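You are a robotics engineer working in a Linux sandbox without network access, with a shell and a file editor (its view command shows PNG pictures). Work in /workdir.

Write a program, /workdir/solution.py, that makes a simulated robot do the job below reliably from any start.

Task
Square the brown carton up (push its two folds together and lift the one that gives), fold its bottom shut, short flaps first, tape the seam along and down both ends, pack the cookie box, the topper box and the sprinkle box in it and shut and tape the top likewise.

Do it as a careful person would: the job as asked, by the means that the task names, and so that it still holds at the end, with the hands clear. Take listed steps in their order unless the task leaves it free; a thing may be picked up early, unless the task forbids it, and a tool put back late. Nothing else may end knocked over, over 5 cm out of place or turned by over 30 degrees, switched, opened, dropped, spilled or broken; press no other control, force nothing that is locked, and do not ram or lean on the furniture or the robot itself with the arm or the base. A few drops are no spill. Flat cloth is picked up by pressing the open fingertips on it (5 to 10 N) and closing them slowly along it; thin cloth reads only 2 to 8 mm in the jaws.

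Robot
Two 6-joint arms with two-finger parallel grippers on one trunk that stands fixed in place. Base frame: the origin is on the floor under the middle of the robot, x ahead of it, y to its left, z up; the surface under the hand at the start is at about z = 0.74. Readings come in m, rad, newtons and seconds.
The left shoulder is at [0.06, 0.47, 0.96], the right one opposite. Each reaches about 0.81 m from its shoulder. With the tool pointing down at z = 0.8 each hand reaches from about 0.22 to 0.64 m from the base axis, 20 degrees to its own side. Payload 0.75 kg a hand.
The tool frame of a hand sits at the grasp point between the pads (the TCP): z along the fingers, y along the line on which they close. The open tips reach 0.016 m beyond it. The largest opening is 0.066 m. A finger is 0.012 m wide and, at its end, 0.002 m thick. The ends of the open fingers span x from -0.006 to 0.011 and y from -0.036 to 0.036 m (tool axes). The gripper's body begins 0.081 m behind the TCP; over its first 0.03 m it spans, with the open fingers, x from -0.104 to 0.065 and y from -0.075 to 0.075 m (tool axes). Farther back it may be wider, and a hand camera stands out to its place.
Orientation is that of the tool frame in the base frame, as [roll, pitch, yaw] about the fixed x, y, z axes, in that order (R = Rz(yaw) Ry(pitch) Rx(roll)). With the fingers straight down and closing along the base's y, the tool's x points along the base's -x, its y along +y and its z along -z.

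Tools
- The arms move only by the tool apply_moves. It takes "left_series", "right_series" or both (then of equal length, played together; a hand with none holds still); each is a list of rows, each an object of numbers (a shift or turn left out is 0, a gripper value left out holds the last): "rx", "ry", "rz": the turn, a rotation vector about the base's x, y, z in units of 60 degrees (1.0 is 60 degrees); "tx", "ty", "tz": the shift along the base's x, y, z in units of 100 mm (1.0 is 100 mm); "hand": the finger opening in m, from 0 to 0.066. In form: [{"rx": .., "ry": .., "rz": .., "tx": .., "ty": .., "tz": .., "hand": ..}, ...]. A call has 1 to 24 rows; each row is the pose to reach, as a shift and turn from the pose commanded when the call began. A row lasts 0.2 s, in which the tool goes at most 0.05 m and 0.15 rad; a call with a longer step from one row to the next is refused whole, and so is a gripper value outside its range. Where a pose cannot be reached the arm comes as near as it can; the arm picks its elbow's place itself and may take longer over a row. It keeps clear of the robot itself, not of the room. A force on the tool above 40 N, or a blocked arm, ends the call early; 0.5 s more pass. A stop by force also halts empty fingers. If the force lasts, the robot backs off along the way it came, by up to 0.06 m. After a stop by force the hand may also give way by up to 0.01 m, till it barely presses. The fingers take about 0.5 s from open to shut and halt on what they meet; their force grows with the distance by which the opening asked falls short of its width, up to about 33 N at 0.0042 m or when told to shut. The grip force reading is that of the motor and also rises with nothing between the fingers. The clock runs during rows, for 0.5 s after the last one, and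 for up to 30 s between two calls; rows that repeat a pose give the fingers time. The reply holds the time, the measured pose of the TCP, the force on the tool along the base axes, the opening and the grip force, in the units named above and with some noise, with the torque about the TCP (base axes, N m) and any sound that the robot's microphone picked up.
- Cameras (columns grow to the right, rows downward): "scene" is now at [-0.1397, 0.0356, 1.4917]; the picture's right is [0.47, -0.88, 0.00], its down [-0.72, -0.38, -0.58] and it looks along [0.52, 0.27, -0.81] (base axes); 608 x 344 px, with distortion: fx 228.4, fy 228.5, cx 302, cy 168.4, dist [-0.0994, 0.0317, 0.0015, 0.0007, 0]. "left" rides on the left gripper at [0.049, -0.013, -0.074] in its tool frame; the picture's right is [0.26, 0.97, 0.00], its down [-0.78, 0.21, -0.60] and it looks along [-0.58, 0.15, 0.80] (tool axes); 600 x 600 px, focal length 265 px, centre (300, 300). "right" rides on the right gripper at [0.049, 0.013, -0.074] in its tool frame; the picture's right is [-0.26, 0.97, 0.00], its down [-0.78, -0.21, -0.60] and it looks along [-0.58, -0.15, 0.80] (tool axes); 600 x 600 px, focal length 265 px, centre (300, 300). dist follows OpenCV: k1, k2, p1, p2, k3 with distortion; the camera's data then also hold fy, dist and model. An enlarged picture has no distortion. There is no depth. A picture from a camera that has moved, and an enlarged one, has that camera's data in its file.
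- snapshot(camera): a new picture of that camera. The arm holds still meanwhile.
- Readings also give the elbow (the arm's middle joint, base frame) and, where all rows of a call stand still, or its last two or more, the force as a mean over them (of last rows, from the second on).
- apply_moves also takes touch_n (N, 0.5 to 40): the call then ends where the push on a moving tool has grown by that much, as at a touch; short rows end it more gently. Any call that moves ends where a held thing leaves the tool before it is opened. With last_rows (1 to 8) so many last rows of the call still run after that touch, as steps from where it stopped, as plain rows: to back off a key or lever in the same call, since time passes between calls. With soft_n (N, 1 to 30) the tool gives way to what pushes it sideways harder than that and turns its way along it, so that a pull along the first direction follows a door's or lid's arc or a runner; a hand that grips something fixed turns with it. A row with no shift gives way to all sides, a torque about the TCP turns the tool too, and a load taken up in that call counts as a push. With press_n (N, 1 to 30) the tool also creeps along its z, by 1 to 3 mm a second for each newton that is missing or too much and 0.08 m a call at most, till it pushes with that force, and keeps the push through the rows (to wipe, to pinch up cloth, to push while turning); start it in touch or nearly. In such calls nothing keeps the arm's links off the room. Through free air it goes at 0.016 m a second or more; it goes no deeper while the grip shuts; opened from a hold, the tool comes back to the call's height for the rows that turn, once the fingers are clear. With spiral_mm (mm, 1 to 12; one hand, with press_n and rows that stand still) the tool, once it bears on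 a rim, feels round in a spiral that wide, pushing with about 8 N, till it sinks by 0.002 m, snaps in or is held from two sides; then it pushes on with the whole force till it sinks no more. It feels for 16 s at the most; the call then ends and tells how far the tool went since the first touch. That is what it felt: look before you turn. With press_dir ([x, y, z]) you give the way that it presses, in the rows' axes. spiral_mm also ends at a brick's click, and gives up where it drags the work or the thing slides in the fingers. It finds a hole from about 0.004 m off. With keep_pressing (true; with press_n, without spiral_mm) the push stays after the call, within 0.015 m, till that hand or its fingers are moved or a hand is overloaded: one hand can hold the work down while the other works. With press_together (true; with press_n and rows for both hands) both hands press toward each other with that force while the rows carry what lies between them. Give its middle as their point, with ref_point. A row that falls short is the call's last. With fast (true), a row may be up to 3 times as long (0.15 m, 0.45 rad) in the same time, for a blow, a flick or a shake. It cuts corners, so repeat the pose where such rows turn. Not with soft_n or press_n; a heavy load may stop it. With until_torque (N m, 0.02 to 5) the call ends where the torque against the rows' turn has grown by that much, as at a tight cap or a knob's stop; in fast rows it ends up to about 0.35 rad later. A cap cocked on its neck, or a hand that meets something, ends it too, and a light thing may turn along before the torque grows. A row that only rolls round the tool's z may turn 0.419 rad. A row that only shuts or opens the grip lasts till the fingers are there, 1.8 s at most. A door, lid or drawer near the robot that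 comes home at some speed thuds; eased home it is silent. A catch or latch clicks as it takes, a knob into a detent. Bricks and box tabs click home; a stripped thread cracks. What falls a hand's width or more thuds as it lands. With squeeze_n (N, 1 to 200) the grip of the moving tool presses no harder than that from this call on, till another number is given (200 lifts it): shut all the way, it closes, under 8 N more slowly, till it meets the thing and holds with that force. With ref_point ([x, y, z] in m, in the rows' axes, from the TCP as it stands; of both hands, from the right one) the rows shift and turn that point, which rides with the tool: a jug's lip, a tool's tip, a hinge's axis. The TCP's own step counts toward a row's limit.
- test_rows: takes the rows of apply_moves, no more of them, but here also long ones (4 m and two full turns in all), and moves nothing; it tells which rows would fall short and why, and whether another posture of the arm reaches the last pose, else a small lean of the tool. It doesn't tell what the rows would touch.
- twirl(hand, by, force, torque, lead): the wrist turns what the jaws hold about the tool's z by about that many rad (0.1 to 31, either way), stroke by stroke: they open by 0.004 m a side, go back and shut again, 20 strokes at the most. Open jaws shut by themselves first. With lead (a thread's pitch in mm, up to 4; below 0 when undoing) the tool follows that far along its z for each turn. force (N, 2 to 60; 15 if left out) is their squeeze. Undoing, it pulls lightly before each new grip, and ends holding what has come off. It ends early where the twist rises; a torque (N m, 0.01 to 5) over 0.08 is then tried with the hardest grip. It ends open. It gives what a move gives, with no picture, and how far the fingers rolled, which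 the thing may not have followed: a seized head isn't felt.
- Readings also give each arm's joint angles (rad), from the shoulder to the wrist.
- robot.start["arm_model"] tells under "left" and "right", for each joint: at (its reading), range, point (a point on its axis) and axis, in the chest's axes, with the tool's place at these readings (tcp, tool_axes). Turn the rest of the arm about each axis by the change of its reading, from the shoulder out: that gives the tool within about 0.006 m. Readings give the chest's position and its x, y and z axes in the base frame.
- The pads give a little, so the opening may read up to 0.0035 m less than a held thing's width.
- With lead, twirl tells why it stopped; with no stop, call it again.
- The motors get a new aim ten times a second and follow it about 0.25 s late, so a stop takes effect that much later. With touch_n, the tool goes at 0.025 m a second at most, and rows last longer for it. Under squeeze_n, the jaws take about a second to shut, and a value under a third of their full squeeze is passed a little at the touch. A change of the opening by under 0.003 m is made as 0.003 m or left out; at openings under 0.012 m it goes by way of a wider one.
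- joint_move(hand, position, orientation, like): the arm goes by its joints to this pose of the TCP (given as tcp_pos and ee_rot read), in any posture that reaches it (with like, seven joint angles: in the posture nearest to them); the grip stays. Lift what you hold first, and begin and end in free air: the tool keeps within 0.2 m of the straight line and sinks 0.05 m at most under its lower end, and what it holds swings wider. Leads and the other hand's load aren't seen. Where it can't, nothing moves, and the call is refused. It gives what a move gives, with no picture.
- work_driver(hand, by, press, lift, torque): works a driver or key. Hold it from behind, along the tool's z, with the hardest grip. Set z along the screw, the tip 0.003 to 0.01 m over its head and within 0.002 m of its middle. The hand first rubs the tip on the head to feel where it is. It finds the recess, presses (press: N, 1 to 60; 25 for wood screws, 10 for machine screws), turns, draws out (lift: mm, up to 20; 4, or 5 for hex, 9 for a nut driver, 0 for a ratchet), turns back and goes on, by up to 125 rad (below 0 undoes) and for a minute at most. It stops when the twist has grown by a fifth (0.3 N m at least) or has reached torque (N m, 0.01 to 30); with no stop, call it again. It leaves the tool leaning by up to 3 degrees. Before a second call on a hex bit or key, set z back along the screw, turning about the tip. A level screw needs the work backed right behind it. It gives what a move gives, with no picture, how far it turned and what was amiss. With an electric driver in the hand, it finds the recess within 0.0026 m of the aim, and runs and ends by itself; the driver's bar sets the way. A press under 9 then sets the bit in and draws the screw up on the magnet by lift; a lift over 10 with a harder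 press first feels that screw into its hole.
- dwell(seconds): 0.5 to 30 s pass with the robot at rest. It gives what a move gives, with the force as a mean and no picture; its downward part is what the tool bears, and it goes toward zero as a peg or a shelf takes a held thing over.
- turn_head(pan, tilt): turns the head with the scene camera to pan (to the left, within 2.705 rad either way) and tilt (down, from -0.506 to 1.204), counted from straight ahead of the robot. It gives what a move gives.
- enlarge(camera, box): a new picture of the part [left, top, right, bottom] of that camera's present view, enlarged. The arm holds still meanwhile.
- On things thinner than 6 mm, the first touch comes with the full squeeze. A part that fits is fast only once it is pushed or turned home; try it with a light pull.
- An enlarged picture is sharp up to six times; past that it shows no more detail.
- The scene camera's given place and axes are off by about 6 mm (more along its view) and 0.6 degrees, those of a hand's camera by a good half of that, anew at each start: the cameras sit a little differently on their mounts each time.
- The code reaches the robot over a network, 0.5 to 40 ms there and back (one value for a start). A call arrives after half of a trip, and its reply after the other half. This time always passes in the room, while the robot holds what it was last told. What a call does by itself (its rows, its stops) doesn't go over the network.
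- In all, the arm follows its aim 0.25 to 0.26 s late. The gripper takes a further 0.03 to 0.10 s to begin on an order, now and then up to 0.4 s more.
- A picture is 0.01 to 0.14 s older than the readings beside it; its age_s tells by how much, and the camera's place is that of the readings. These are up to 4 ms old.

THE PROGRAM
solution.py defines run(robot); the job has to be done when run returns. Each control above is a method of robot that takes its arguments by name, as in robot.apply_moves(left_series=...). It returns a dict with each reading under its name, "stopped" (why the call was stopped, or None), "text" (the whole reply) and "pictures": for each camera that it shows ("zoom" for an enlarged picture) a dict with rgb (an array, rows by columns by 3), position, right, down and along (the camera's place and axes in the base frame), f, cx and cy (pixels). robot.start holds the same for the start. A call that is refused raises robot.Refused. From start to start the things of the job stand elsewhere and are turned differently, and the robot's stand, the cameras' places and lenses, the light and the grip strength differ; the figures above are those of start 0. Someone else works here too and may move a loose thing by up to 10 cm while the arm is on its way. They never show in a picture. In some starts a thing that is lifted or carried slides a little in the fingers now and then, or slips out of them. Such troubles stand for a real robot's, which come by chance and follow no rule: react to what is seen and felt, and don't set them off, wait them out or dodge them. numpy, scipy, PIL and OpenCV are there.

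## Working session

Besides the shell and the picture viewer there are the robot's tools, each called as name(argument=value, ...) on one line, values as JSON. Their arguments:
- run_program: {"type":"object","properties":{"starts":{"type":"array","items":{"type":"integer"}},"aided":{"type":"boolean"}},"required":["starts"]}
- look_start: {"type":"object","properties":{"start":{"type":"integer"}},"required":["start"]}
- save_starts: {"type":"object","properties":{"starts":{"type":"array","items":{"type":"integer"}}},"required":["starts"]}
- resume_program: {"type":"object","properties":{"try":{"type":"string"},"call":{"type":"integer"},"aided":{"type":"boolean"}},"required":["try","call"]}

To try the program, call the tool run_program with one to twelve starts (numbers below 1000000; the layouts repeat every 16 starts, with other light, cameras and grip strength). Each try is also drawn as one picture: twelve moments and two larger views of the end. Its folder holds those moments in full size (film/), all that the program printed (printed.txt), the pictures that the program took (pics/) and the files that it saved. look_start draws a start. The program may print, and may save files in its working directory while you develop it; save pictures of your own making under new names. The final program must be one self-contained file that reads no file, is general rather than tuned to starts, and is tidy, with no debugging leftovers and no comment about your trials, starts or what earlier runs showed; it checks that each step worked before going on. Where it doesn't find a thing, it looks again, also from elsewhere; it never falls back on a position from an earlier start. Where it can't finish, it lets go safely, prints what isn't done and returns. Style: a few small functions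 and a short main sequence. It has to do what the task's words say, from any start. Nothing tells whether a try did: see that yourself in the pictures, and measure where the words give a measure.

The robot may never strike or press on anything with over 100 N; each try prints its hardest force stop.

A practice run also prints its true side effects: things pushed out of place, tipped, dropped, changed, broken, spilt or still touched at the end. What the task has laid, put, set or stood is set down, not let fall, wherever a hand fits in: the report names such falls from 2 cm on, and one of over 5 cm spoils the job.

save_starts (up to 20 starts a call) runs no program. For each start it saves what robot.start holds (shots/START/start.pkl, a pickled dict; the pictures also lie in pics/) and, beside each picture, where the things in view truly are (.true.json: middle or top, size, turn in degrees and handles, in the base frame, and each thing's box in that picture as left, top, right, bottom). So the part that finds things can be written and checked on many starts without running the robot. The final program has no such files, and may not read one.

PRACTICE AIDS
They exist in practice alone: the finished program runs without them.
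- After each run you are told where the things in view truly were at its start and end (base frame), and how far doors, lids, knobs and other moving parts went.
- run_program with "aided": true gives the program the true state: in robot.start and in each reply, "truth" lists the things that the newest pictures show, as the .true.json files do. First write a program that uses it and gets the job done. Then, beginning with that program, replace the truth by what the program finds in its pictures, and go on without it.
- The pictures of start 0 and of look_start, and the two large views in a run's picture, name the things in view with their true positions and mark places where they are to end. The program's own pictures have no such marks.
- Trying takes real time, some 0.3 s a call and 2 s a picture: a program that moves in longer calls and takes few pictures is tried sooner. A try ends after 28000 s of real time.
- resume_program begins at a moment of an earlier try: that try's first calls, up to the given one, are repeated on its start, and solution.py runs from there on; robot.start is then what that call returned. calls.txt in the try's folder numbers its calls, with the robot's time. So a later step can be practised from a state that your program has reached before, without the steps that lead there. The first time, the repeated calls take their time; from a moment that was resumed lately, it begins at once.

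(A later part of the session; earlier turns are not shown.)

```bash
cd /workdir; for r in 011 020 021 023 024 029 030 032 033 034 035 036 037 019; do d=$(ls -d runs/${r}_start*| head -1); echo "=== $r"; cat $d/solution.py; done
```

```text
=== 011
import sys; sys.path.insert(0,'/workdir/dev')
from lib import *
def run(robot):
    b=Bot(robot); b.head(0.1,.95)
    C=A(.423,.07,.8); x=.423; yl=.25; yr=-.12
    def look(tag): b.show(tag); b.zoom(C,.17); b.angles()
    RL=rot(X,-45)@DOWN; RR=rot(X,40)@DOWN
    P=lambda y,z,R:tip((x,y,z),R)
    b.both(P(yl+.012,.84,RL)+(0,),P(yr-.012,.84,RR)+(0,),speed=.22)
    b.both(P(yl+.012,.765,RL),P(yr-.012,.765,RR)); b.show('above')
    b.both(P(yl+.012,.738,RL),P(yr-.012,.738,RR),free=False); b.show('down')
    zl,zr=[(b.pose(h)[0]+b.pose(h)[1]@TIP)[2] for h in SH]; print(zl,zr); zl+=.001; zr+=.007
    b.both(P(yl+.012,zl,RL),P(yr-.012,zr,RR),free=False)
    b.both(P(yl-.002,zl,RL),P(yr+.002,zr,RR),speed=.05,free=False); b.show('in')
    for F in (6,12,18):
        b.both((None,None,None,(0,-F,0)),(None,None,None,(0,F,0)),free=False); b.show(F); b.angles()
        if F==6:
            for h in SH: b.zoom(b.pose(h)[0]+b.pose(h)[1]@TIP,.03,h)
    for a,F in ((7,18),(14,12),(25,8)):
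        t=rad(a); b.both((None,None,None,(0,-F,0)),P(yr+.002+.15*(1-np.cos(t)),zr-.005+.15*np.sin(t),RR)+(None,(0,F,0)),speed=.04,free=False); look(f'arc{a}')
    b.save('open25',zl=zl,zr=zr)
=== 020
import sys; sys.path.insert(0,'/workdir/dev')
from lib import *
HS=(('left',1),('right',-1))
def run(robot):
    b=Bot(robot,'/workdir/st/open95.pkl'); zl,zr=b.zl,b.zr
    C=A(.40,.06,.87); x=.423; yr=-.12
    def look(tag): b.show(tag); b.zoom(C,.2); b.angles()
    def two(W,**k): return b.path({'left':[w[0] for w in W],'right':[w[1] for w in W]},**k)
    RR=rot(X,40)@DOWN
    def at(a,F): t=rad(a); return tip((x,yr+.002+.15*(1-np.cos(t)),zr-.005+.15*np.sin(t)),RR)+(None,(0,0,-F))
    b.path({'right':[at(95,10)]},speed=.06,free=False)
    b.by('left',(0,.05,.03),free=False); b.by('left',(-.05,.08,.15))
    b.path({'right':[at(105,8),at(115,6),at(125,6),at(133,5),at(138,5),at(138,5)]+[at(k,0) for k in range(125,79,-10)]},speed=.08,free=False); b.by('right',(0,-.06,.03)); b.show(); b.angles()
    c,_=carton(b); I=np.eye(3)
    hold=lambda c,a=0,g=None:[pinch(c,rot(Y,a),s)+(g,) for h,s in HS]
    b.both(*[(p+A(0,-.05*(s<0),0),rot(Y,25)@R,.066) for (p,R,g),(h,s) in zip(hold(c+A(-.08,0,.12)),HS)])
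    two([hold(c+A(-.07,0,.05)),hold(c+A(-.05,0,.015))]); two([hold(c)],speed=.08); look('at')
    two([hold(c,g=0)],hold=2,free=False); look('held')
    two([hold(c+A(-.01,-.02,.06),8)],free=False); look('lifted')
    e=A(.37,.01,.864)
    two([hold(A(.4,.03,.915),45),hold(e+A(0,0,.035),80),hold(e+A(0,0,.015),90)],free=False); look('turned')
    two([hold(e,90)],free=False,speed=.05); look('down')
    two([hold(e,90,.04)],free=False,hold=1); look('open')
    two([hold(e+A(0,0,.04),90)],free=False); look('free')
=== 021
import sys; sys.path.insert(0,'/workdir/dev')
from lib import *
def run(robot):
    b=Bot(robot); h='right'; first=True
    for gam in (30,45,60):
        R=rot(Y,gam-90)@DOWN; o=[]
        for x in (.2,.23,.26,.28,.3,.32,.34):
            zs=np.linspace(1.0,.77,24); r=probe(b,h,[(A(x,-.08,z),R) for z in zs])
            if first: print(r['text'][:600]); first=False
            m=re.findall(r'row (\d+)',r['text']); o.append(round(zs[min(map(int,m))-1],2) if m else None)
        print(gam,*o)
    g=gungrip(0,-.04,-.009)
    for ang in (180,160,140):
      d=A(np.cos(rad(ang)),np.sin(rad(ang)),0)
      for psi in (50,65):
        o=[]
        for x in (.36,.39,.42,.45):
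            zs=np.linspace(1.0,.77,24); r=probe(b,h,[holding(g,A(x,0,z)+d*.125,gunpose(d,psi)) for z in zs])
            m=re.findall(r'row (\d+)[^;]*body',r['text']); o.append(round(zs[min(map(int,m))-1],2) if m else r['text'][:60])
        print(ang,psi,*o)
=== 023
import sys; sys.path.insert(0,'/workdir/dev')
from lib import *
HS=(('left',1),('right',-1))
def run(robot):
    b=Bot(robot,'/workdir/runs/022_start11/st/48.pkl'); b.n=49
    C=A(.36,.0,.9)
    def look(tag): b.show(tag); b.zoom(C,.17); b.angles()
    def two(W,**k): return b.path({'left':[w[0] for w in W],'right':[w[1] for w in W]},**k)
    c,_=carton(b)
    def arc(a,rho=.052,off=.004,up=0,g=None):
        s_,c_=np.sin(rad(a)),np.cos(rad(a))
        return [tip(c+A(0,s*(.1115-rho*s_+off*c_),.0445+rho*c_+off*s_+up),rot(X,-s*22)@DOWN)+(g,) for h,s in HS]
    two([arc(0,.1,.02,g=0),arc(0,off=.02)]); look('ready')
    two([arc(a) for a in(0,15,30,45,60,75,90)],free=False,speed=.08); look('90')
    two([arc(a) for a in(75,60,45,30,15)],free=False); look('back')
    two([arc(a) for a in(30,45,60,75,90,105,120,130)],free=False,speed=.08,hold=2); look('130')
    two([arc(90,up=.01),arc(70,up=.06)],free=False); look('free')
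=== 024
import sys; sys.path.insert(0,'/workdir/dev')
from lib import *
HS=(('left',1),('right',-1))
def run(robot):
    b=Bot(robot,'/workdir/runs/023_start11/st/59.pkl'); b.n=60
    C=A(.38,.0,.9)
    def look(tag): b.show(tag); b.zoom(C,.19); b.angles()
    def two(W,**k): return b.path({'left':[w[0] for w in W],'right':[w[1] for w in W]},**k)
    c,R=carton(b); a0=deg(np.arctan2(R[1,0],R[0,0]))-180   # yaw of long axis; pinched flap on its right
    def pin(c,a,up=0,g=None):
        Q=rot(Z,a); return (c+Q@A(0,-.0765,.106+up),Q@DOWN,g)
    b.go('left',A(.33,.28,1.05),DOWN)
    b.path({'right':[pin(c,a0,.06,.04),pin(c,a0)]}); look('at')
    b.path({'right':[pin(c,a0,g=0)]},free=False,hold=1)
    e=A(.41,0,.864); a1=-12
    b.path({'right':[pin(c+(e-c)*k,a0+(a1-a0)*k,.001) for k in np.linspace(0,1,5)[1:]]},free=False); look('yawed')
    b.path({'right':[pin(e,a1,0,.04)]},free=False,hold=1); b.by('right',(0,0,.05)); look('free')
    c,R=carton(b); Q=rot(Z,deg(np.arctan2(R[1,0],R[0,0])))
    def arc(a,rho=.042,off=.004,up=0,g=None):
        s_,c_=np.sin(rad(a)),np.cos(rad(a))
        return [tip(c+Q@A(0,s*(.0765-rho*s_+off*c_),.048+rho*c_+off*s_+up),Q@rot(X,-s*35)@DOWN)+(g,) for h,s in HS]
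    two([arc(0,.11,.025,g=0),arc(0,.06,off=.02)]); look('ready')
    two([arc(a,.06) for a in(0,15,30)],free=False,speed=.05); look('30')
    two([arc(45,.055),arc(60,.05),arc(75,.045),arc(90)],free=False,speed=.05); look('90')
    two([arc(105,.04),arc(120,.035)],free=False,speed=.05); look('120')
    two([arc(90,up=.01),arc(50,up=.06)],free=False); look('free')
=== 029
import sys; sys.path.insert(0,'/workdir/dev')
from lib import *
def run(robot):
    b=resume(robot,26,70); b.n=71; two=b.two
    C=A(.40,.0,.9)
    def look(tag): b.show(tag); b.zoom(C,.19); b.angles()
    yaw_to(b,A(.415,0,.864),-12); b.show('yawed')
    c,a=standing(b); Q=rot(Z,a)
    def arc(a,rho=.042,off=.004,up=0,g=None):
        s_,c_=np.sin(rad(a)),np.cos(rad(a))
        return [tip(c+Q@A(0,s*(.0765-rho*s_+off*c_),.048+rho*c_+off*s_+up),Q@rot(X,-s*35)@DOWN)+(g,) for h,s in HS]
    two([arc(0,.11,.025,g=0),arc(0,.06,off=.02)])
    two([arc(a,.06) for a in(0,15,30)],free=False,speed=.05)
    two([arc(45,.055)],free=False,speed=.05); b.angles()
    if b.truth()['c front bottom flap']['now']<20: return
    two([arc(60,.05),arc(75,.045),arc(90)],free=False,speed=.05); look('90')
    two([arc(105,.04),arc(120,.035)],free=False,speed=.05); look('120')
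    two([arc(90,up=.01),arc(50,up=.06)],free=False); look('free')
    b.go('right',A(.36,-.28,1.02),DOWN,.066)
    c,a=standing(b); Q=rot(Z,a)
    hold=lambda up,F=0: tip(c+Q@A(-.075,0,.0515+up),Q@rot(Y,-20)@DOWN)+(.06,-Z*F)
    b.path({'left':[hold(.09),hold(.05)]}); look('above')
    b.path({'left':[hold(0),hold(0,4)]},free=False,speed=.05,hold=2); look('held')
=== 030
import sys; sys.path.insert(0,'/workdir/dev')
from lib import *
def run(robot):
    b=resume(robot,29,92); b.n=93; h='right'
    c,a=standing(b); Q=rot(Z,a); d=-Q@X
    def look(tag,cam=False):
        b.show(tag); b.zoom(c+.06*Z,.17); b.angles(); T=b.truth(); t=T.get('red tape gun')
        if t: print('    gun',t['centre'],t['yaw'],t['tilt'],b.r['right_wrist_torque'],[k for k in T if 'tape' in k])
        if cam: b.snap('right')
    b.go('left',F=-Z*13,free=False)
    g=gungrip(0,-.04,-.009); G0=rot(Z,10); P0=A(.452,-.321,.769)
    p,R=holding(g,P0,G0,0*X)
    b.go(h,p+.08*Z,R,.04); b.go(h); b.go(h,p); b.go(h)
    b.grip(h,0,hold=2)
    b.by(h,(0,0,.03),F=(0,0,2.5),speed=.05)
    b.by(h,(0,0,.25))
    P=lambda s,z,psi,F=(0,0,0): holding(g,c+d*s+Z*z,gunpose(d,psi))+(None,A(F)+2.5*Z)
    p,R,_,F=P(-.15,.03,-10)
    b.path({h:[(p-Q@Y*.12,R,None,F),P(-.15,0,-15)]}); b.go(h); look('before',1)
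    b.path({h:[P(-.1255,0,-15),P(-.1255,0,-15,d*3)]},speed=.03,free=False); look('on wall',1)
    b.path({h:[P(-.1255,.045,-15,d*3)]},speed=.04,free=False); look('up',1)
    b.path({h:[P(-.1133-.012*np.cos(rad(k)),.05+.012*np.sin(rad(k)),-15+k/9,d*3*np.cos(rad(k))-Z*6*np.sin(rad(k))) for k in(0,30,60,90)]+[P(-.09,.062,-5,-Z*6)]},speed=.03,free=False); look('corner',1)
    b.path({h:[P(-.04,.062,-5,-Z*6)]},speed=.04,free=False); look('top',1)
=== 032
import sys; sys.path.insert(0,'/workdir/dev')
from lib import *
def run(robot):
    b=resume(robot,29,92); b.n=93; h='right'
    c,a=standing(b); Q=rot(Z,a); d=-Q@X; l=Q@Y
    def look(tag,cam=False):
        b.auto(); cg,G=true_gun(b); r=cg+G@ROLLER-standing(b)[0]; g=true_grip(b)
        print(b.n,tag,'roller s,l,z',np.round(A(r@d,r@l,r[2])*1000,1),'beta %.0f'%-deg(rv(g[1]@GRIP[1].T))[1],'Tq %.2f'%(A(b.r['right_wrist_torque'])@l),b.r['right_grip_width'],b.r['right_ft_force'],b.r.get('heard'))
        if cam: b.snap('left')
    b.go('left',F=-Z*13,free=False)
    W=rearing(A(.452,-.321,.769),10); p,R=W[0]
    b.go(h,g=.04); b.jump(h,p+.12*Z,R,True); b.go(h,p+.04*Z); b.go(h); b.go(h,p); b.go(h)
    b.grip(h,0,hold=2); look('held')
    b.path({h:[w+(None,1.5*Z) for w in W[1:]]},free=False); look('reared'); b.snap()
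    P=lambda s,z,psi,F=(0,0,0): holding(g,c+d*s+Z*z,gunpose(d,psi))+(None,A(F)+2.5*Z)
    g=GRIP; p,R,_,F=P(-.14,.04,-10)
    b.path({h:[(p+A(-.03,-.15,0),R,None,F),P(-.14,.04,-8)]}); look('hanging',1); b.snap(); b.snap('right')
    g=true_grip(b); print(g[0],deg(rv(g[1]@GRIP[1].T)))
    b.go(h,*P(-.135,-.005,-8)); b.go(h); look('before')
    b.path({h:[P(-.1255,-.005,-8),P(-.1255,-.005,-8,d*2)]},speed=.03,free=False); look('on wall')
    for z,F in((.005,2),(.015,3),(.025,4),(.035,4),(.045,4)):
        b.path({h:[P(-.1255,z,-8,d*F)]},speed=.03,free=False); look('up %d'%F)
    b.path({h:[P(-.125,.057,-8,d*4),P(-.118,.064,-8,d*3),P(-.105,.064,-8,d*2)]},speed=.03,free=False); look('corner',1)
    for s,F in((-.09,2),(-.075,4),(-.06,6),(-.04,8)):
        b.path({h:[P(s,.062,-5,d*1-Z*F)]},speed=.04,free=False); look('top %d'%F,F>7)
    b.zoom(c+.06*Z,.17)
=== 033
import sys; sys.path.insert(0,'/workdir/dev')
from lib import *
def run(robot):
    b=resume(robot,32,104); b.n=107; h='right'
    c,a=standing(b); Q=rot(Z,a); d=-Q@X; l=Q@Y
    def look(tag,cam=False):
        b.auto(); cg,G=true_gun(b); r=cg+G@ROLLER-standing(b)[0]; g=true_grip(b)
        print(b.n,tag,'roller s,l,z',np.round(A(r@d,r@l,r[2])*1000,1),'beta %.0f'%-deg(rv(g[1]@GRIP[1].T))[1],'Tq %.2f'%(A(b.r['right_wrist_torque'])@l),b.r['right_grip_width'],b.r['right_ft_force'],b.r.get('heard'))
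        if cam: b.snap('left')
    P=lambda s,z,psi,F=(0,0,0): holding(g,c+d*s+Z*z,gunpose(d,psi))+(None,A(F)+2.5*Z)
    g=true_grip(b); print(g[0],deg(rv(g[1]@GRIP[1].T)))
    b.go(h,*P(-.135,-.005,-8)); b.go(h); look('before')
    b.path({h:[P(-.1255,-.005,-8),P(-.1255,-.005,-8,d*2)]},speed=.03,free=False); look('on wall')
    for z,F in((.005,2),(.015,3),(.025,4),(.035,4),(.045,4)):
        b.path({h:[P(-.1255,z,-8,d*F)]},speed=.03,free=False); look('up %d'%F)
    b.path({h:[P(-.125,.057,-8,d*4),P(-.118,.064,-8,d*3),P(-.105,.064,-8,d*2)]},speed=.03,free=False); look('corner',1)
    for s,F in((-.09,2),(-.075,4),(-.06,6),(-.04,8)):
        b.path({h:[P(s,.062,-5,d*1-Z*F)]},speed=.04,free=False); look('top %d'%F,F>7)
    b.zoom(c+.06*Z,.17)
=== 034
import sys; sys.path.insert(0,'/workdir/dev')
from lib import *
def run(robot):
    b=resume(robot,33,121); b.n=124; h='right'
    c,a=standing(b); Q=rot(Z,a); d=-Q@X; l=Q@Y
    def look(tag,cam=False):
        b.auto(); cg,G=true_gun(b); r=cg+G@ROLLER-standing(b)[0]; g=true_grip(b)
        print(b.n,tag,'roller s,l,z',np.round(A(r@d,r@l,r[2])*1000,1),'beta %.0f'%-deg(rv(g[1]@GRIP[1].T))[1],'Tq %.2f'%(A(b.r['right_wrist_torque'])@l),b.r['right_grip_width'],b.r['right_ft_force'])
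        if cam: b.zoom(c+.05*Z,.16); b.angles()
    P=lambda s,z,psi,F=(0,0,0): holding(g,c+d*s+Z*z,gunpose(d,psi))+(None,A(F)+2.5*Z)
    g=true_grip(b)
    b.path({h:[P(0,.062,-5,d*1-Z*8)]},speed=.04,free=False); look('mid')
    p,R=b.cmd['left']; b.path({'left':[(p,R,None,0*Z),(p+.03*Z,R),(p+A(-.02,.16,.05),R,0)]}); look('let go',1)
    side=lambda up,F=0: tip(c+d*-.01+l*.055+Z*(.05+up),Q@rot(X,-45)@DOWN)+(0,-Z*F)
    b.path({'left':[side(.03),side(0),side(0,12)]},free=False,speed=.1); look('side hold',1)
    b.path({h:[P(.1,.062,35,d*1-Z*8)]},speed=.04,free=False); look('near',1)
    b.path({h:[P(.112,.062,55,-Z*6)]},speed=.04,free=False); look('edge')
    b.path({h:[P(.1133+.012*np.sin(rad(k)),.05+.012*np.cos(rad(k)),55+k/9,-5*(d*np.sin(rad(k))+Z*np.cos(rad(k)))) for k in(30,60,90)]},speed=.02,free=False); look('round',1)
    for z in(.03,.01,-.005): b.path({h:[P(.1253,z,65,-d*5)]},speed=.03,free=False); look('down',z<0)
=== 035
import sys; sys.path.insert(0,'/workdir/dev')
from lib import *
def run(robot):
    b=resume(robot,34,132); b.n=133; h='right'
    c,a=standing(b); Q=rot(Z,a); d=-Q@X; l=Q@Y
    def look(tag,cam=False):
        b.auto(); cg,G=true_gun(b); r=cg+G@ROLLER-standing(b)[0]; g=true_grip(b)
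        print(b.n,tag,'roller s,l,z',np.round(A(r@d,r@l,r[2])*1000,1),'beta %.0f'%-deg(rv(g[1]@GRIP[1].T))[1],'Tq %.2f'%(A(b.r['right_wrist_torque'])@l),b.r['right_grip_width'],b.r['right_ft_force'])
        if cam: b.zoom(c+.05*Z,.16)
    P=lambda s,z,psi,F=(0,0,0): holding(g,c+d*s+Z*z,gunpose(d,psi))+(None,A(F)+2.5*Z)
    g=true_grip(b)
    b.path({h:[P(.115,.062,40,d*1-Z*5)]},speed=.04,free=False); look('edge')
    b.path({h:[P(.135,.062,40,-Z*2)]},speed=.03,free=False); look('over')
    b.path({h:[P(.135,.055,62),P(.135,.045,62)]},speed=.03,free=False); look('turned')
    b.path({h:[P(.1253,.045,62,-d*2)]},speed=.03,free=False); look('wall')
    for z,F in((.035,3),(.025,4),(.015,5),(.005,6),(-.005,6)): b.path({h:[P(.1253,z,62,-d*F)]},speed=.03,free=False); look('down %d'%F)
    b.path({h:[P(.15,-.005,62)]},speed=.03,free=False); look('off',1)
    b.path({h:[P(.16,.1,20)]},speed=.05,free=False); look('away',1)
    b.path({h:[P(0,.1,-5),P(-.11,.08,-5)]},free=True); look('far',1)
    b.path({h:[P(-.11,.062,-5,-Z*7)]},speed=.03,free=False); look('down')
    b.path({h:[P(-.07,.062,-5,-Z*7)]},speed=.03,free=False); look('rolled')
    b.path({h:[P(-.07,.08,-5),P(.03,.1,-5)]},free=False); look('up',1)
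=== 036
import sys; sys.path.insert(0,'/workdir/dev')
from lib import *
def run(robot):
    b=resume(robot,35,137); h='right'
    c,a=standing(b); Q=rot(Z,a); d=-Q@X; l=Q@Y
    def look(tag,cam=False):
        b.auto(); cg,G=true_gun(b); r=cg+G@ROLLER-standing(b)[0]; g=true_grip(b)
        print(b.n,tag,'roller s,l,z',np.round(A(r@d,r@l,r[2])*1000,1),'beta %.0f'%-deg(rv(g[1]@GRIP[1].T))[1],'Tq %.2f'%(A(b.r['right_wrist_torque'])@l),b.r['right_grip_width'],b.r['right_ft_force'])
        if cam: b.zoom(c+.05*Z,.16)
    P=lambda s,z,psi,F=(0,0,0): holding(g,c+d*s+Z*z,gunpose(d,psi))+(None,A(F)+2.5*Z)
    g=true_grip(b)
    for z,F in((.04,6),(.033,7),(.026,8),(.019,9),(.012,10),(.005,11),(-.005,12)): b.path({h:[P(.1253,z,62,-d*F)]},speed=.03,free=False); look('down %d'%F)
    for psi in(50,40,30,20): b.path({h:[P(.1253+.031*max(0,np.sin(rad(psi+26)+np.pi/2)-.2),-.005,psi,-d*6)]},speed=.03,free=False); look('tilt %d'%psi)
    b.path({h:[P(.17,-.005,20)]},speed=.03,free=False); look('off')
    b.path({h:[P(.17,.1,0)]},speed=.05,free=False); look('away')
    b.path({h:[P(0,.1,-5)]},free=True); look('far',1)
=== 037
import sys; sys.path.insert(0,'/workdir/dev')
from lib import *
def run(robot):
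    b=resume(robot,35,137); h='right'
    c,a=standing(b); Q=rot(Z,a); d=-Q@X; l=Q@Y
    def look(tag,cam=False):
        b.auto(); cg,G=true_gun(b); r=cg+G@ROLLER-standing(b)[0]; g=true_grip(b)
        print(b.n,tag,'roller s,l,z',np.round(A(r@d,r@l,r[2])*1000,1),'beta %.0f'%-deg(rv(g[1]@GRIP[1].T))[1],'Tq %.2f'%(A(b.r['right_wrist_torque'])@l),b.r['right_grip_width'],b.r['right_ft_force'])
        if cam: b.zoom(c+.05*Z,.16)
    P=lambda s,z,psi,F=(0,0,0): holding(g,c+d*s+Z*z,gunpose(d,psi))+(None,A(F)+2.5*Z)
    g=true_grip(b)
    tq=lambda:round(A(b.r['right_wrist_torque'])@l,2)
    b.path({h:[P(.135,.03,62)]},speed=.03,free=False,hold=3); print('free',tq())
    b.path({h:[P(.131,.03,62)]},speed=.03,free=False,hold=3); print('free',tq())
    for F in np.arange(0,9,.5):
        b.path({h:[P(.1253,.03-F*.001,62,-d*F)]},speed=.03,free=False,hold=3); print(F,tq(),b.r.get('heard'),end='; ')
        if b.r.get('heard'): break
    print()
    b.path({h:[P(.14,.01,62)]},speed=.03,free=False,hold=3); print('free',tq())
    b.path({h:[P(.14,.01,35)]},speed=.03,free=False,hold=3)
    for s in(.135,.13,.125,.12): b.path({h:[P(s,.01,35,-d*3)]},speed=.03,free=False,hold=1); look('blade')
=== 019
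import sys; sys.path.insert(0,'/workdir/dev')
from lib import *
def run(robot):
    b=Bot(robot); h='left'; b.head(0.1,.95); b.by('right',(0,-.2,0))
    def look(tag): b.show(tag,[h]); t=b.truth()['c inside']; print('    ',t['top'],t['yaw'])
    for R,g,tag in((DOWN,0,'closed down'),(DOWN,.06,'open down'),(rot(X,-35)@rot(Z,90)@DOWN,.06,'open tilted'),(rot(X,-35)@rot(Z,-90)@DOWN,.06,'open tilted2')):
        t=b.truth()['c inside']['top']; P=A(t[0]+.042,t[1]-.03,.751)
        b.go(h,*tip(P+.03*Z,R),g,speed=.25,turn=.7); b.go(h,*tip(P,R),F=(0,0,-8),speed=.05,free=False); look(tag)
        b.go(h,*tip(P-.04*X,R),speed=.05,free=False); look('drag')
        b.go(h,*tip(P,R),speed=.05,free=False); look('back')
        b.go(h,*tip(P+.03*Z,R),F=(0,0,0))
```

View /workdir/start0/pics/000_scene.png

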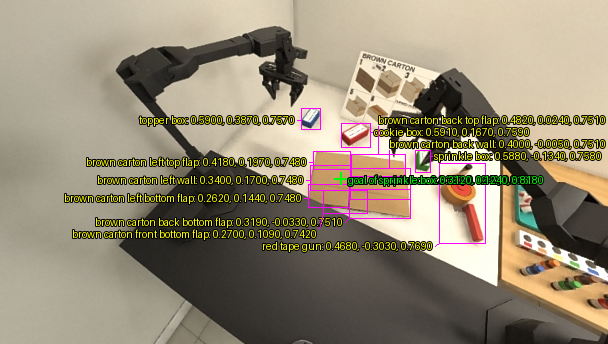

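```bash
cd /workdir; cat dev/tab.py; python dev/tab.py; ls shots/0 shots/0/pics; cat shots/0/pics/*scene.true.json | head -c 3500
```

```text
import json,glob
from PIL import Image
for s in range(16):
    th={}
    for c in ['scene','left','right']:
        for t in json.load(open(f'shots/{s}/pics/000_{c}.true.json'))['things']:
            th.setdefault(t['name'],t)
    print('---',s)
    for n in ['brown carton','brown carton inside','cookie box','topper box','sprinkle box','red tape gun']:
        t=th.get(n)
        if t: print('  ',n,t.get('centre',t.get('top')),t['size'],t['yaw'],t.get('handles',''))
    print('   others',[n for n in th if not n.startswith('brown') and n not in ['cookie box','topper box','sprinkle box','red tape gun']])
for k in range(2):
    im=Image.new('RGB',(608*3,344*3))
    for i in range(8):
        im.paste(Image.open(f'shots/{k*8+i}/pics/000_scene.png'),(608*(i%3),344*(i//3)))
    im.save(f'v/all{k}.png')
--- 0
   brown carton [0.351, 0.137, 0.742] [0.22, 0.096, 0.004] -71.0 
   brown carton inside [0.312, 0.124, 0.818] [0.208, 0.138] -71.0 
   cookie box [0.591, 0.167, 0.759] [0.115, 0.056, 0.038] 154.0 
   topper box [0.59, 0.387, 0.757] [0.095, 0.05, 0.034] -179.0 
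   sprinkle box [0.588, -0.134, 0.758] [0.075, 0.046, 0.036] 13.0 
   red tape gun [0.468, -0.303, 0.769] [0.307, 0.125, 0.058] 20.0 [[0.386, -0.351, 0.769]]
   others []
--- 1
   brown carton [0.411, 0.215, 0.742] [0.22, 0.096, 0.004] -117.0 
   brown carton inside [0.374, 0.234, 0.818] [0.208, 0.138] -117.0 
   cookie box [0.343, 0.423, 0.759] [0.115, 0.056, 0.038] 58.0 
   topper box [0.607, 0.373, 0.757] [0.095, 0.05, 0.034] -74.0 
   sprinkle box [0.494, -0.097, 0.758] [0.075, 0.046, 0.036] 51.0 
   red tape gun [0.466, -0.264, 0.769] [0.307, 0.125, 0.058] 9.0 [[0.376, -0.296, 0.769]]
   others []
--- 2
   brown carton [0.452, 0.147, 0.742] [0.22, 0.096, 0.004] -96.0 
   brown carton inside [0.41, 0.152, 0.818] [0.208, 0.138] -96.0 
   cookie box [0.42, 0.376, 0.759] [0.115, 0.056, 0.038] -104.0 
   topper box [0.707, 0.406, 0.757] [0.095, 0.05, 0.034] 91.0 
   sprinkle box [0.695, -0.283, 0.758] [0.075, 0.046, 0.036] 101.0 
   red tape gun [0.448, -0.285, 0.769] [0.307, 0.125, 0.058] 10.0 [[0.359, -0.318, 0.769]]
   others []
--- 3
   brown carton [0.387, 0.044, 0.742] [0.22, 0.096, 0.004] -95.0 
   brown carton inside [0.345, 0.048, 0.818] [0.208, 0.138] -95.0 
   cookie box [0.31, 0.327, 0.759] [0.115, 0.056, 0.038] -99.0 
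   topper box [0.507, 0.229, 0.757] [0.095, 0.05, 0.034] 64.0 
   sprinkle box [0.57, -0.108, 0.758] [0.075, 0.046, 0.036] 128.0 
   red tape gun [0.42, -0.284, 0.769] [0.307, 0.125, 0.058] -1.0 [[0.326, -0.3, 0.769]]
   others ['carton leaflet']
--- 4
   brown carton [0.365, 0.117, 0.742] [0.22, 0.096, 0.004] -62.0 
   brown carton inside [0.328, 0.097, 0.818] [0.208, 0.138] -62.0 
   cookie box [0.338, 0.438, 0.759] [0.115, 0.056, 0.038] -24.0 
   topper box [0.596, 0.213, 0.757] [0.095, 0.05, 0.034] -17.0 
   sprinkle box [0.576, -0.162, 0.758] [0.075, 0.046, 0.036] 57.0 
   red tape gun [0.43, -0.326, 0.769] [0.307, 0.125, 0.058] 14.0 [[0.343, -0.364, 0.769]]
   others []
--- 5
   brown carton [0.426, 0.137, 0.742] [0.22, 0.096, 0.004] -83.0 
   brown carton inside [0.384, 0.132, 0.818] [0.208, 0.138] -83.0 
   cookie box [0.296, 0.398, 0.759] [0.115, 0.056, 0.038] -134.0 
   topper box [0.541, 0.361, 0.757] [0.095, 0.05, 0.034] -118.0 
   sprinkle box [0.625, -0.099, 0.758] [0.075, 0.046, 0.036] 102.0 
   red tape gun [0.463, -0.319, 0.769] [0.307, 0.125, 0.058] 2.0 [[0.37, -0.341, 0.769]]
   others []
--- 6
   brown carton inside [0.422, 0.075, 0.818] [0.208, 0.138] -98.0 
   cookie box [0.72, 0.322, 0.759] [0.115, 0.056, 0.038] -143.0 
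   topper box [0.686, 0.15, 0.757] [0.095, 0.05, 0.034] 50.0 
   sprinkle box [0.633, -0.189, 0.758] [0.075, 0.046, 0.036] 139.0 
   red tape gun [0.532, -0.335, 0.769] [0.307, 0.125, 0.058] 8.0 [[0.441, -0.365, 0.769]]
   others []
--- 7
   brown carton [0.419, 0.026, 0.742] [0.22, 0.096, 0.004] -107.0 
   brown carton inside [0.379, 0.038, 0.818] [0.208, 0.138] -107.0 
   cookie box [0.391, 0.32, 0.759] [0.115, 0.056, 0.038] -148.0 
   topper box [0.512, 0.263, 0.757] [0.095, 0.05, 0.034] 104.0 
   sprinkle box [0.634, -0.058, 0.758] [0.075, 0.046, 0.036] -57.0 
   others []
--- 8
   brown carton [0.423, 0.14, 0.742] [0.22, 0.096, 0.004] -90.0 
   brown carton inside [0.381, 0.14, 0.818] [0.208, 0.138] -90.0 
   cookie box [0.437, 0.342, 0.759] [0.115, 0.056, 0.038] 0.0 
   topper box [0.613, 0.227, 0.757] [0.095, 0.05, 0.034] -118.0 
   sprinkle box [0.621, -0.114, 0.758] [0.075, 0.046, 0.036] -77.0 
   red tape gun [0.452, -0.321, 0.769] [0.307, 0.125, 0.058] 10.0 [[0.363, -0.354, 0.769]]
   others []
--- 9
   brown carton [0.403, 0.156, 0.742] [0.22, 0.096, 0.004] -79.0 
   brown carton inside [0.362, 0.148, 0.818] [0.208, 0.138] -79.0 
   cookie box [0.357, 0.359, 0.759] [0.115, 0.056, 0.038] -105.0 
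   topper box [0.617, 0.263, 0.757] [0.095, 0.05, 0.034] 78.0 
   sprinkle box [0.537, -0.158, 0.758] [0.075, 0.046, 0.036] 6.0 
   red tape gun [0.456, -0.324, 0.769] [0.307, 0.125, 0.058] 4.0 [[0.364, -0.347, 0.769]]
   others []
--- 10
   brown carton [0.392, 0.167, 0.742] [0.22, 0.096, 0.004] 1.0 
   brown carton inside [0.392, 0.125, 0.818] [0.208, 0.138] 1.0 
   cookie box [0.548, 0.383, 0.759] [0.115, 0.056, 0.038] -126.0 
   topper box [0.391, 0.394, 0.757] [0.095, 0.05, 0.034] -60.0 
   sprinkle box [0.55, -0.141, 0.758] [0.075, 0.046, 0.036] 77.0 
   red tape gun [0.445, -0.319, 0.769] [0.307, 0.125, 0.058] 0.0 [[0.352, -0.336, 0.769]]
   others []
--- 11
   brown carton inside [0.381, 0.14, 0.818] [0.208, 0.138] -90.0 
   cookie box [0.619, 0.215, 0.759] [0.115, 0.056, 0.038] -132.0 
   topper box [0.625, 0.426, 0.757] [0.095, 0.05, 0.034] 88.0 
   sprinkle box [0.505, -0.179, 0.758] [0.075, 0.046, 0.036] 169.0 
   red tape gun [0.452, -0.321, 0.769] [0.307, 0.125, 0.058] 10.0 [[0.363, -0.354, 0.769]]
   others []
--- 12
   brown carton inside [0.441, 0.164, 0.818] [0.208, 0.138] -118.0 
   cookie box [0.378, 0.411, 0.759] [0.115, 0.056, 0.038] -59.0 
   topper box [0.621, 0.363, 0.757] [0.095, 0.05, 0.034] -39.0 
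   sprinkle box [0.548, -0.12, 0.758] [0.075, 0.046, 0.036] 45.0 
   red tape gun [0.438, -0.314, 0.769] [0.307, 0.125, 0.058] 18.0 [[0.355, -0.36, 0.769]]
   others []
--- 13
   brown carton [0.324, 0.243, 0.742] [0.22, 0.096, 0.004] -80.0 
   brown carton inside [0.282, 0.236, 0.818] [0.208, 0.138] -80.0 
   cookie box [0.449, 0.414, 0.759] [0.115, 0.056, 0.038] 170.0 
   topper box [0.596, 0.278, 0.757] [0.095, 0.05, 0.034] 12.0 
   sprinkle box [0.572, -0.066, 0.758] [0.075, 0.046, 0.036] -8.0 
   red tape gun [0.412, -0.208, 0.769] [0.307, 0.125, 0.058] 0.0 [[0.319, -0.225, 0.769]]
   others []
--- 14
   brown carton [0.388, 0.118, 0.742] [0.22, 0.096, 0.004] -49.0 
   brown carton inside [0.356, 0.091, 0.818] [0.208, 0.138] -49.0 
   cookie box [0.324, 0.354, 0.759] [0.115, 0.056, 0.038] 106.0 
   topper box [0.671, 0.388, 0.757] [0.095, 0.05, 0.034] -119.0 
   sprinkle box [0.681, -0.229, 0.758] [0.075, 0.046, 0.036] 101.0 
   red tape gun [0.396, -0.309, 0.769] [0.307, 0.125, 0.058] 25.0 [[0.319, -0.364, 0.769]]
   others []
--- 15
   brown carton [0.444, 0.106, 0.742] [0.22, 0.096, 0.004] -83.0 
   brown carton inside [0.402, 0.101, 0.818] [0.208, 0.138] -83.0 
   cookie box [0.398, 0.349, 0.759] [0.115, 0.056, 0.038] 34.0 
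   topper box [0.6, 0.415, 0.757] [0.095, 0.05, 0.034] 54.0 
   sprinkle box [0.659, -0.224, 0.758] [0.075, 0.046, 0.036] 99.0 
   others []
shots/0:
pics
start.pkl

shots/0/pics:
000_left.json
000_left.png
000_left.true.json
000_right.json
000_right.png
000_right.true.json
000_scene.json
000_scene.png
000_scene.true.json
{"time_s": 0.0, "things": [{"name": "brown carton", "centre": [0.351, 0.137, 0.742], "size": [0.22, 0.096, 0.004], "yaw": -71.0, "tilt": 0, "foot_top_z": [0.74, 0.743]}, {"name": "cookie box", "centre": [0.591, 0.167, 0.759], "size": [0.115, 0.056, 0.038], "yaw": 154.0, "tilt": 0, "foot_top_z": [0.74, 0.778], "box": [341, 123, 370, 147]}, {"name": "brown carton inside", "top": [0.312, 0.124, 0.818], "size": [0.208, 0.138], "yaw": -71.0}, {"name": "topper box", "centre": [0.59, 0.387, 0.757], "size": [0.095, 0.05, 0.034], "yaw": -179.0, "tilt": 0, "foot_top_z": [0.74, 0.774], "box": [301, 108, 320, 129]}, {"name": "sprinkle box", "centre": [0.588, -0.134, 0.758], "size": [0.075, 0.046, 0.036], "yaw": 13.0, "tilt": 0, "foot_top_z": [0.74, 0.776], "box": [415, 150, 430, 172]}, {"name": "brown carton back bottom flap", "centre": [0.319, -0.033, 0.751], "handles": [[0.302, -0.076, 0.751]], "moves": "turns", "axis": [0.33, -0.95, 0.0], "pivot": [0.355, -0.02, 0.751], "now": 0.0, "shut_open": [90.0, 0.0], "box": [349, 189, 410, 218]}, {"name": "brown carton back wall", "centre": [0.4, -0.005, 0.751], "moves": "turns", "axis": [-0.95, -0.33, 0.0], "pivot": [0.436, -0.109, 0.749], "now": 178.0, "shut_open": [90.0, 0.0], "box": [350, 168, 410, 199]}, {"name": "brown carton left top flap", "centre": [0.418, 0.197, 0.748], "handles": [[0.446, 0.207, 0.748]], "moves": "turns", "axis": [-0.32, 0.95, -0.03], "pivot": [0.382, 0.185, 0.748], "now": 0.0, "shut_open": [90.0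, 0.0], "box": [313, 151, 350, 169]}, {"name": "brown carton left wall", "centre": [0.34, 0.17, 0.748], "moves": "turns", "axis": [-0.95, -0.33, 0.0], "pivot": [0.364, 0.099, 0.749], "now": 2.0, "shut_open": [90.0, 0.0], "box": [310, 165, 350, 190]}, {"name": "brown carton front bottom flap", "centre": [0.27, 0.109, 0.742], "handles": [[0.23, 0.133, 0.742]], "moves": "turns", "axis": [-0.33, 0.95, 0.0], "pivot": [0.306, 0.122, 0.742], "now": 0.0, "shut_open": [90.0, 0.0], "box": [323, 190, 367, 213]}, {"name": "brown carton left bottom flap", "centre": [0.262, 0.144, 0.748], "handles": [[0.242, 0.111, 0.749]], "moves": "turns", "axis": [0.32, -0.95, 0.03], "pivot": [0.298, 0.156, 0.748], "now": 0.0, "shut_open": [90.0, 0.0], "box": [308, 184, 349, 207]}, {"name": "brown carton front top flap", "centre": [0.433, 0.165, 0.742], "handles": [[0.461, 0.175, 0.742]], "moves": "turns", "axis": [0.33, -0.95, 0.0], "pivot": [0.397, 0.153, 0.742], "now": 0.0, "shut_open": [90.0, 0.0]}, {"name": "brown carton back top flap", "centre": [0.482, 0.024, 0.751], "handles": [[0.51, 0.033, 0.751]], "moves": "turns", "axis": [-0.33, 0.95, 0.0], "pivot": [0.446, 0.011, 0.751], "now": 0.0, "shut_open": [90.0, 0.0], "box": [351, 154, 405, 176]}, {"name": "red tape gun", "centre": [0.468, -0.303, 0.769], "size": [0.307, 0.125, 0.058], "yaw": 20.0, "tilt": 0, "foot_top_z": [0.74, 0.798], "handles": [[0.386, -0.351, 0.769]], "box": [439, 163, 485, 243]}]}
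```

```bash
cd /workdir
head -12 runs/011_start11/printed.txt | cut -c1-230; echo; cat runs/037_start11/printed.txt | cut -c1-300 | tail -12; cat runs/033_start11/printed.txt | cut -c1-200 | tail -22; head -5 runs/033_start11/calls.txt | cut -c1-200; tail -3 runs/033_start11/calls.txt | cut -c1-200; cat dev/m; python - <<E
import pickle
d=pickle.load(open('shots/0/start.pkl','rb')); print(d.keys()); print({k:v for k,v in d['pictures']['scene'].items() if k!='rgb'})
E
```

```text
[3 t=5 rt=8] above | l p=[0.424 0.273 0.777] e=[1 0 1] r=[0 0 0] F=[-3  0  2] w=0.0 | r p=[ 0.425 -0.143  0.779] e=[2 0 2] r=[0 0 0] F=[-4 -3  0] w=0.0
[4 t=5 rt=9] down | l p=[0.425 0.273 0.754] e=[2 0 4] r=[0 0 0] F=[-8  4 12] w=0.0 | r p=[ 0.427 -0.141  0.751] e=[4 1 1] r=[ 0 -1  0] F=[-4 -3  5] w=0.0
0.7422452634680842 0.7388003732296442
[6 t=7 rt=13] in | l p=[0.426 0.264 0.754] e=[3 4 0] r=[0 0 1] F=[-2  4  1] w=0.0 | r p=[ 0.429 -0.131  0.758] e=[ 6 -2 -1] r=[ 0 -1 -1] F=[-4 -5  3] w=0.0
[7 t=8 rt=15] 6 | l p=[0.427 0.263 0.755] e=[4 4 0] r=[0 0 1] F=[ 0 10  1] w=0.0 | r p=[ 0.429 -0.13   0.757] e=[ 6 -2 -1] r=[ 0 -1 -1] F=[ -3 -13   2] w=0.0
     Bb=0 Bt=0 Bw=178 fb=0 ft=0 lb=0 lt=0 lw=2 [([0.382, 0.14, 0.819], -90.0, None)]
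[12 t=9 rt=22] 12 | l p=[0.427 0.263 0.755] e=[4 4 0] r=[0 0 1] F=[ 0 15  0] w=0.0 | r p=[ 0.43  -0.13   0.758] e=[ 7 -2  0] r=[ 0  0 -1] F=[ -2 -15   3] w=0.0
     Bb=0 Bt=0 Bw=178 fb=0 ft=0 lb=0 lt=0 lw=2 rb=-0 rw=2 [([0.424, 0.141, 0.743], -90.0, 0), ([0.383, 0.14, 0.82], -90.0, None)]
[13 t=10 rt=25] 18 | l p=[0.427 0.263 0.755] e=[4 3 0] r=[0 0 1] F=[-2 21  0] w=0.0 | r p=[ 0.43  -0.13   0.758] e=[ 7 -1  0] r=[ 0  0 -1] F=[ -2 -21   2] w=0.0
     Bb=0 Bt=0 Bw=178 fb=0 ft=0 lb=0 lt=0 lw=2 rb=-0 rw=2 [([0.424, 0.141, 0.743], -90.0, 0), ([0.382, 0.14, 0.82], -90.0, None)]
[14 t=11 rt=28] arc7 | l p=[0.427 0.262 0.755] e=[4 3 1] r=[0 0 1] F=[-3 19  1] w=0.0 | r p=[ 0.431 -0.128  0.773] e=[ 8 -1  2] r=[ 1  0 -1] F=[  4 -16  -4] w=0.0
     Bb=0 Bt=0 Bw=172 fb=0 ft=0 lb=0 lt=0 lw=8 rb=-0 rw=8 [([0.425, 0.141, 0.743], -89.0, 1), ([0.383, 0.14, 0.82], -89.0, None)]

free 0.31
free 0.25
0.0 0.23 None; 0.5 0.26 None; 1.0 0.26 None; 1.5 0.33 None; 2.0 0.41 None; 2.5 0.36 None; 3.0 0.37 None; 3.5 0.48 None; 4.0 0.48 None; 4.5 0.56 None; 5.0 0.6 None;    !! 151 {'heard': 'rip'}
5.5 0.76 rip; 
free 0.3
   !! 154 {'heard': 'snap'}
154 blade roller s,l,z [127.4   1.4  21.3] beta 2 Tq 0.24 0.0219 [-1.3, 1.5, -8.5]
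155 blade roller s,l,z [128.2   1.1  20.9] beta 2 Tq 0.56 0.0219 [-2.2, 0.4, -7.6]
156 blade roller s,l,z [127.2   3.7  20.9] beta 2 Tq 0.52 0.0219 [-3.0, 0.6, -6.5]
157 blade roller s,l,z [127.    2.1  21.7] beta 2 Tq 0.78 0.0219 [-5.4, -1.4, -5.2]
[-0.0346 -0.0316 -0.005 ] [ 0.0023 -2.008   0.1331]
109 before roller s,l,z [-134.6   -4.4   -6.5] beta 1 Tq -0.02 0.0219 [8.5, 4.6, -6.1] None
110 on wall roller s,l,z [-127.1   -2.4   -8.6] beta 2 Tq -0.22 0.0219 [8.8, 3.3, -6.2] None
111 up 2 roller s,l,z [-126.9    3.2    8.5] beta 2 Tq -0.17 0.0219 [2.1, -0.6, -8.5] None
112 up 3 roller s,l,z [-125.9    3.5   17.4] beta 2 Tq -0.26 0.0219 [2.5, -0.4, -8.6] None
113 up 4 roller s,l,z [-126.2    3.4   27.8] beta 2 Tq -0.37 0.0219 [3.5, 1.0, -8.5] None
114 up 4 roller s,l,z [-126.6    4.7   36.5] beta 2 Tq -0.44 0.0219 [3.3, -0.5, -7.6] None
115 up 4 roller s,l,z [-123.8    8.8   51.2] beta 3 Tq -0.25 0.0219 [1.9, -0.4, -7.4] None
116 corner roller s,l,z [-99.2   3.6  62.4] beta 2 Tq 0.10 0.0219 [9.3, 4.2, -3.5] None
118 top 2 roller s,l,z [-88.1   1.5  62.6] beta 2 Tq 0.17 0.0219 [8.0, 3.3, -1.9] None
   !! 119 {'heard': 'rip'}
119 top 4 roller s,l,z [-72.5   1.9  61.6] beta 2 Tq 0.26 0.0219 [7.0, 3.4, -1.2] rip
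120 top 6 roller s,l,z [-58.6   0.8  61.5] beta 2 Tq 0.29 0.0219 [6.9, 3.9, 1.6] None
   !! 121 {'heard': 'rip'}
121 top 8 roller s,l,z [-38.3  -1.3  60.9] beta 2 Tq 0.37 0.0219 [6.4, 3.9, 2.1] rip
1 1.1 s turn_head
2 3.5 s apply_moves
3 4.6 s apply_moves
4 5.4 s apply_moves
5 6.1 s apply_moves
122 136.4 s snapshot
123 136.4 s snapshot
124 136.4 s enlarge
#!/bin/bash
# m cols scale [pattern] [run]: montage of the latest run's pictures -> v/a.png
cd /workdir; rm -f v/a.png; d=${4:-$(ls -d runs/* | tail -1)}
python dev/mont.py v/a.png $1 $2 $(ls $d/pics/*.png | grep -v '/000_' | grep -E "${3:-zoom|left|right}" | tail -${N:-12})
dict_keys(['stopped', 'text', 'clock', 'left_tcp_pos', 'left_ee_rot', 'left_ft_force', 'left_wrist_torque', 'left_grip_width', 'left_finger_force', 'left_joint angles', 'left_elbow', 'right_tcp_pos', 'right_ee_rot', 'right_ft_force', 'right_wrist_torque', 'right_grip_width', 'right_finger_force', 'right_joint angles', 'right_elbow', 'chest position', 'chest axes', 'head pan, tilt', 'pictures', 'arm_model'])
{'position': array([-0.1397,  0.0356,  1.4917]), 'right': array([ 0.4677, -0.8839,  0.    ]), 'down': array([-0.718 , -0.3799, -0.5832]), 'along': array([ 0.5155,  0.2727, -0.8123]), 'f': 228.4, 'cx': 302.0, 'cy': 168.4, 'fy': 228.5, 'dist': array([-0.0994,  0.0317,  0.0015,  0.0007,  0.    ]), 'model': 'radial', 'age_s': 0.047}
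```

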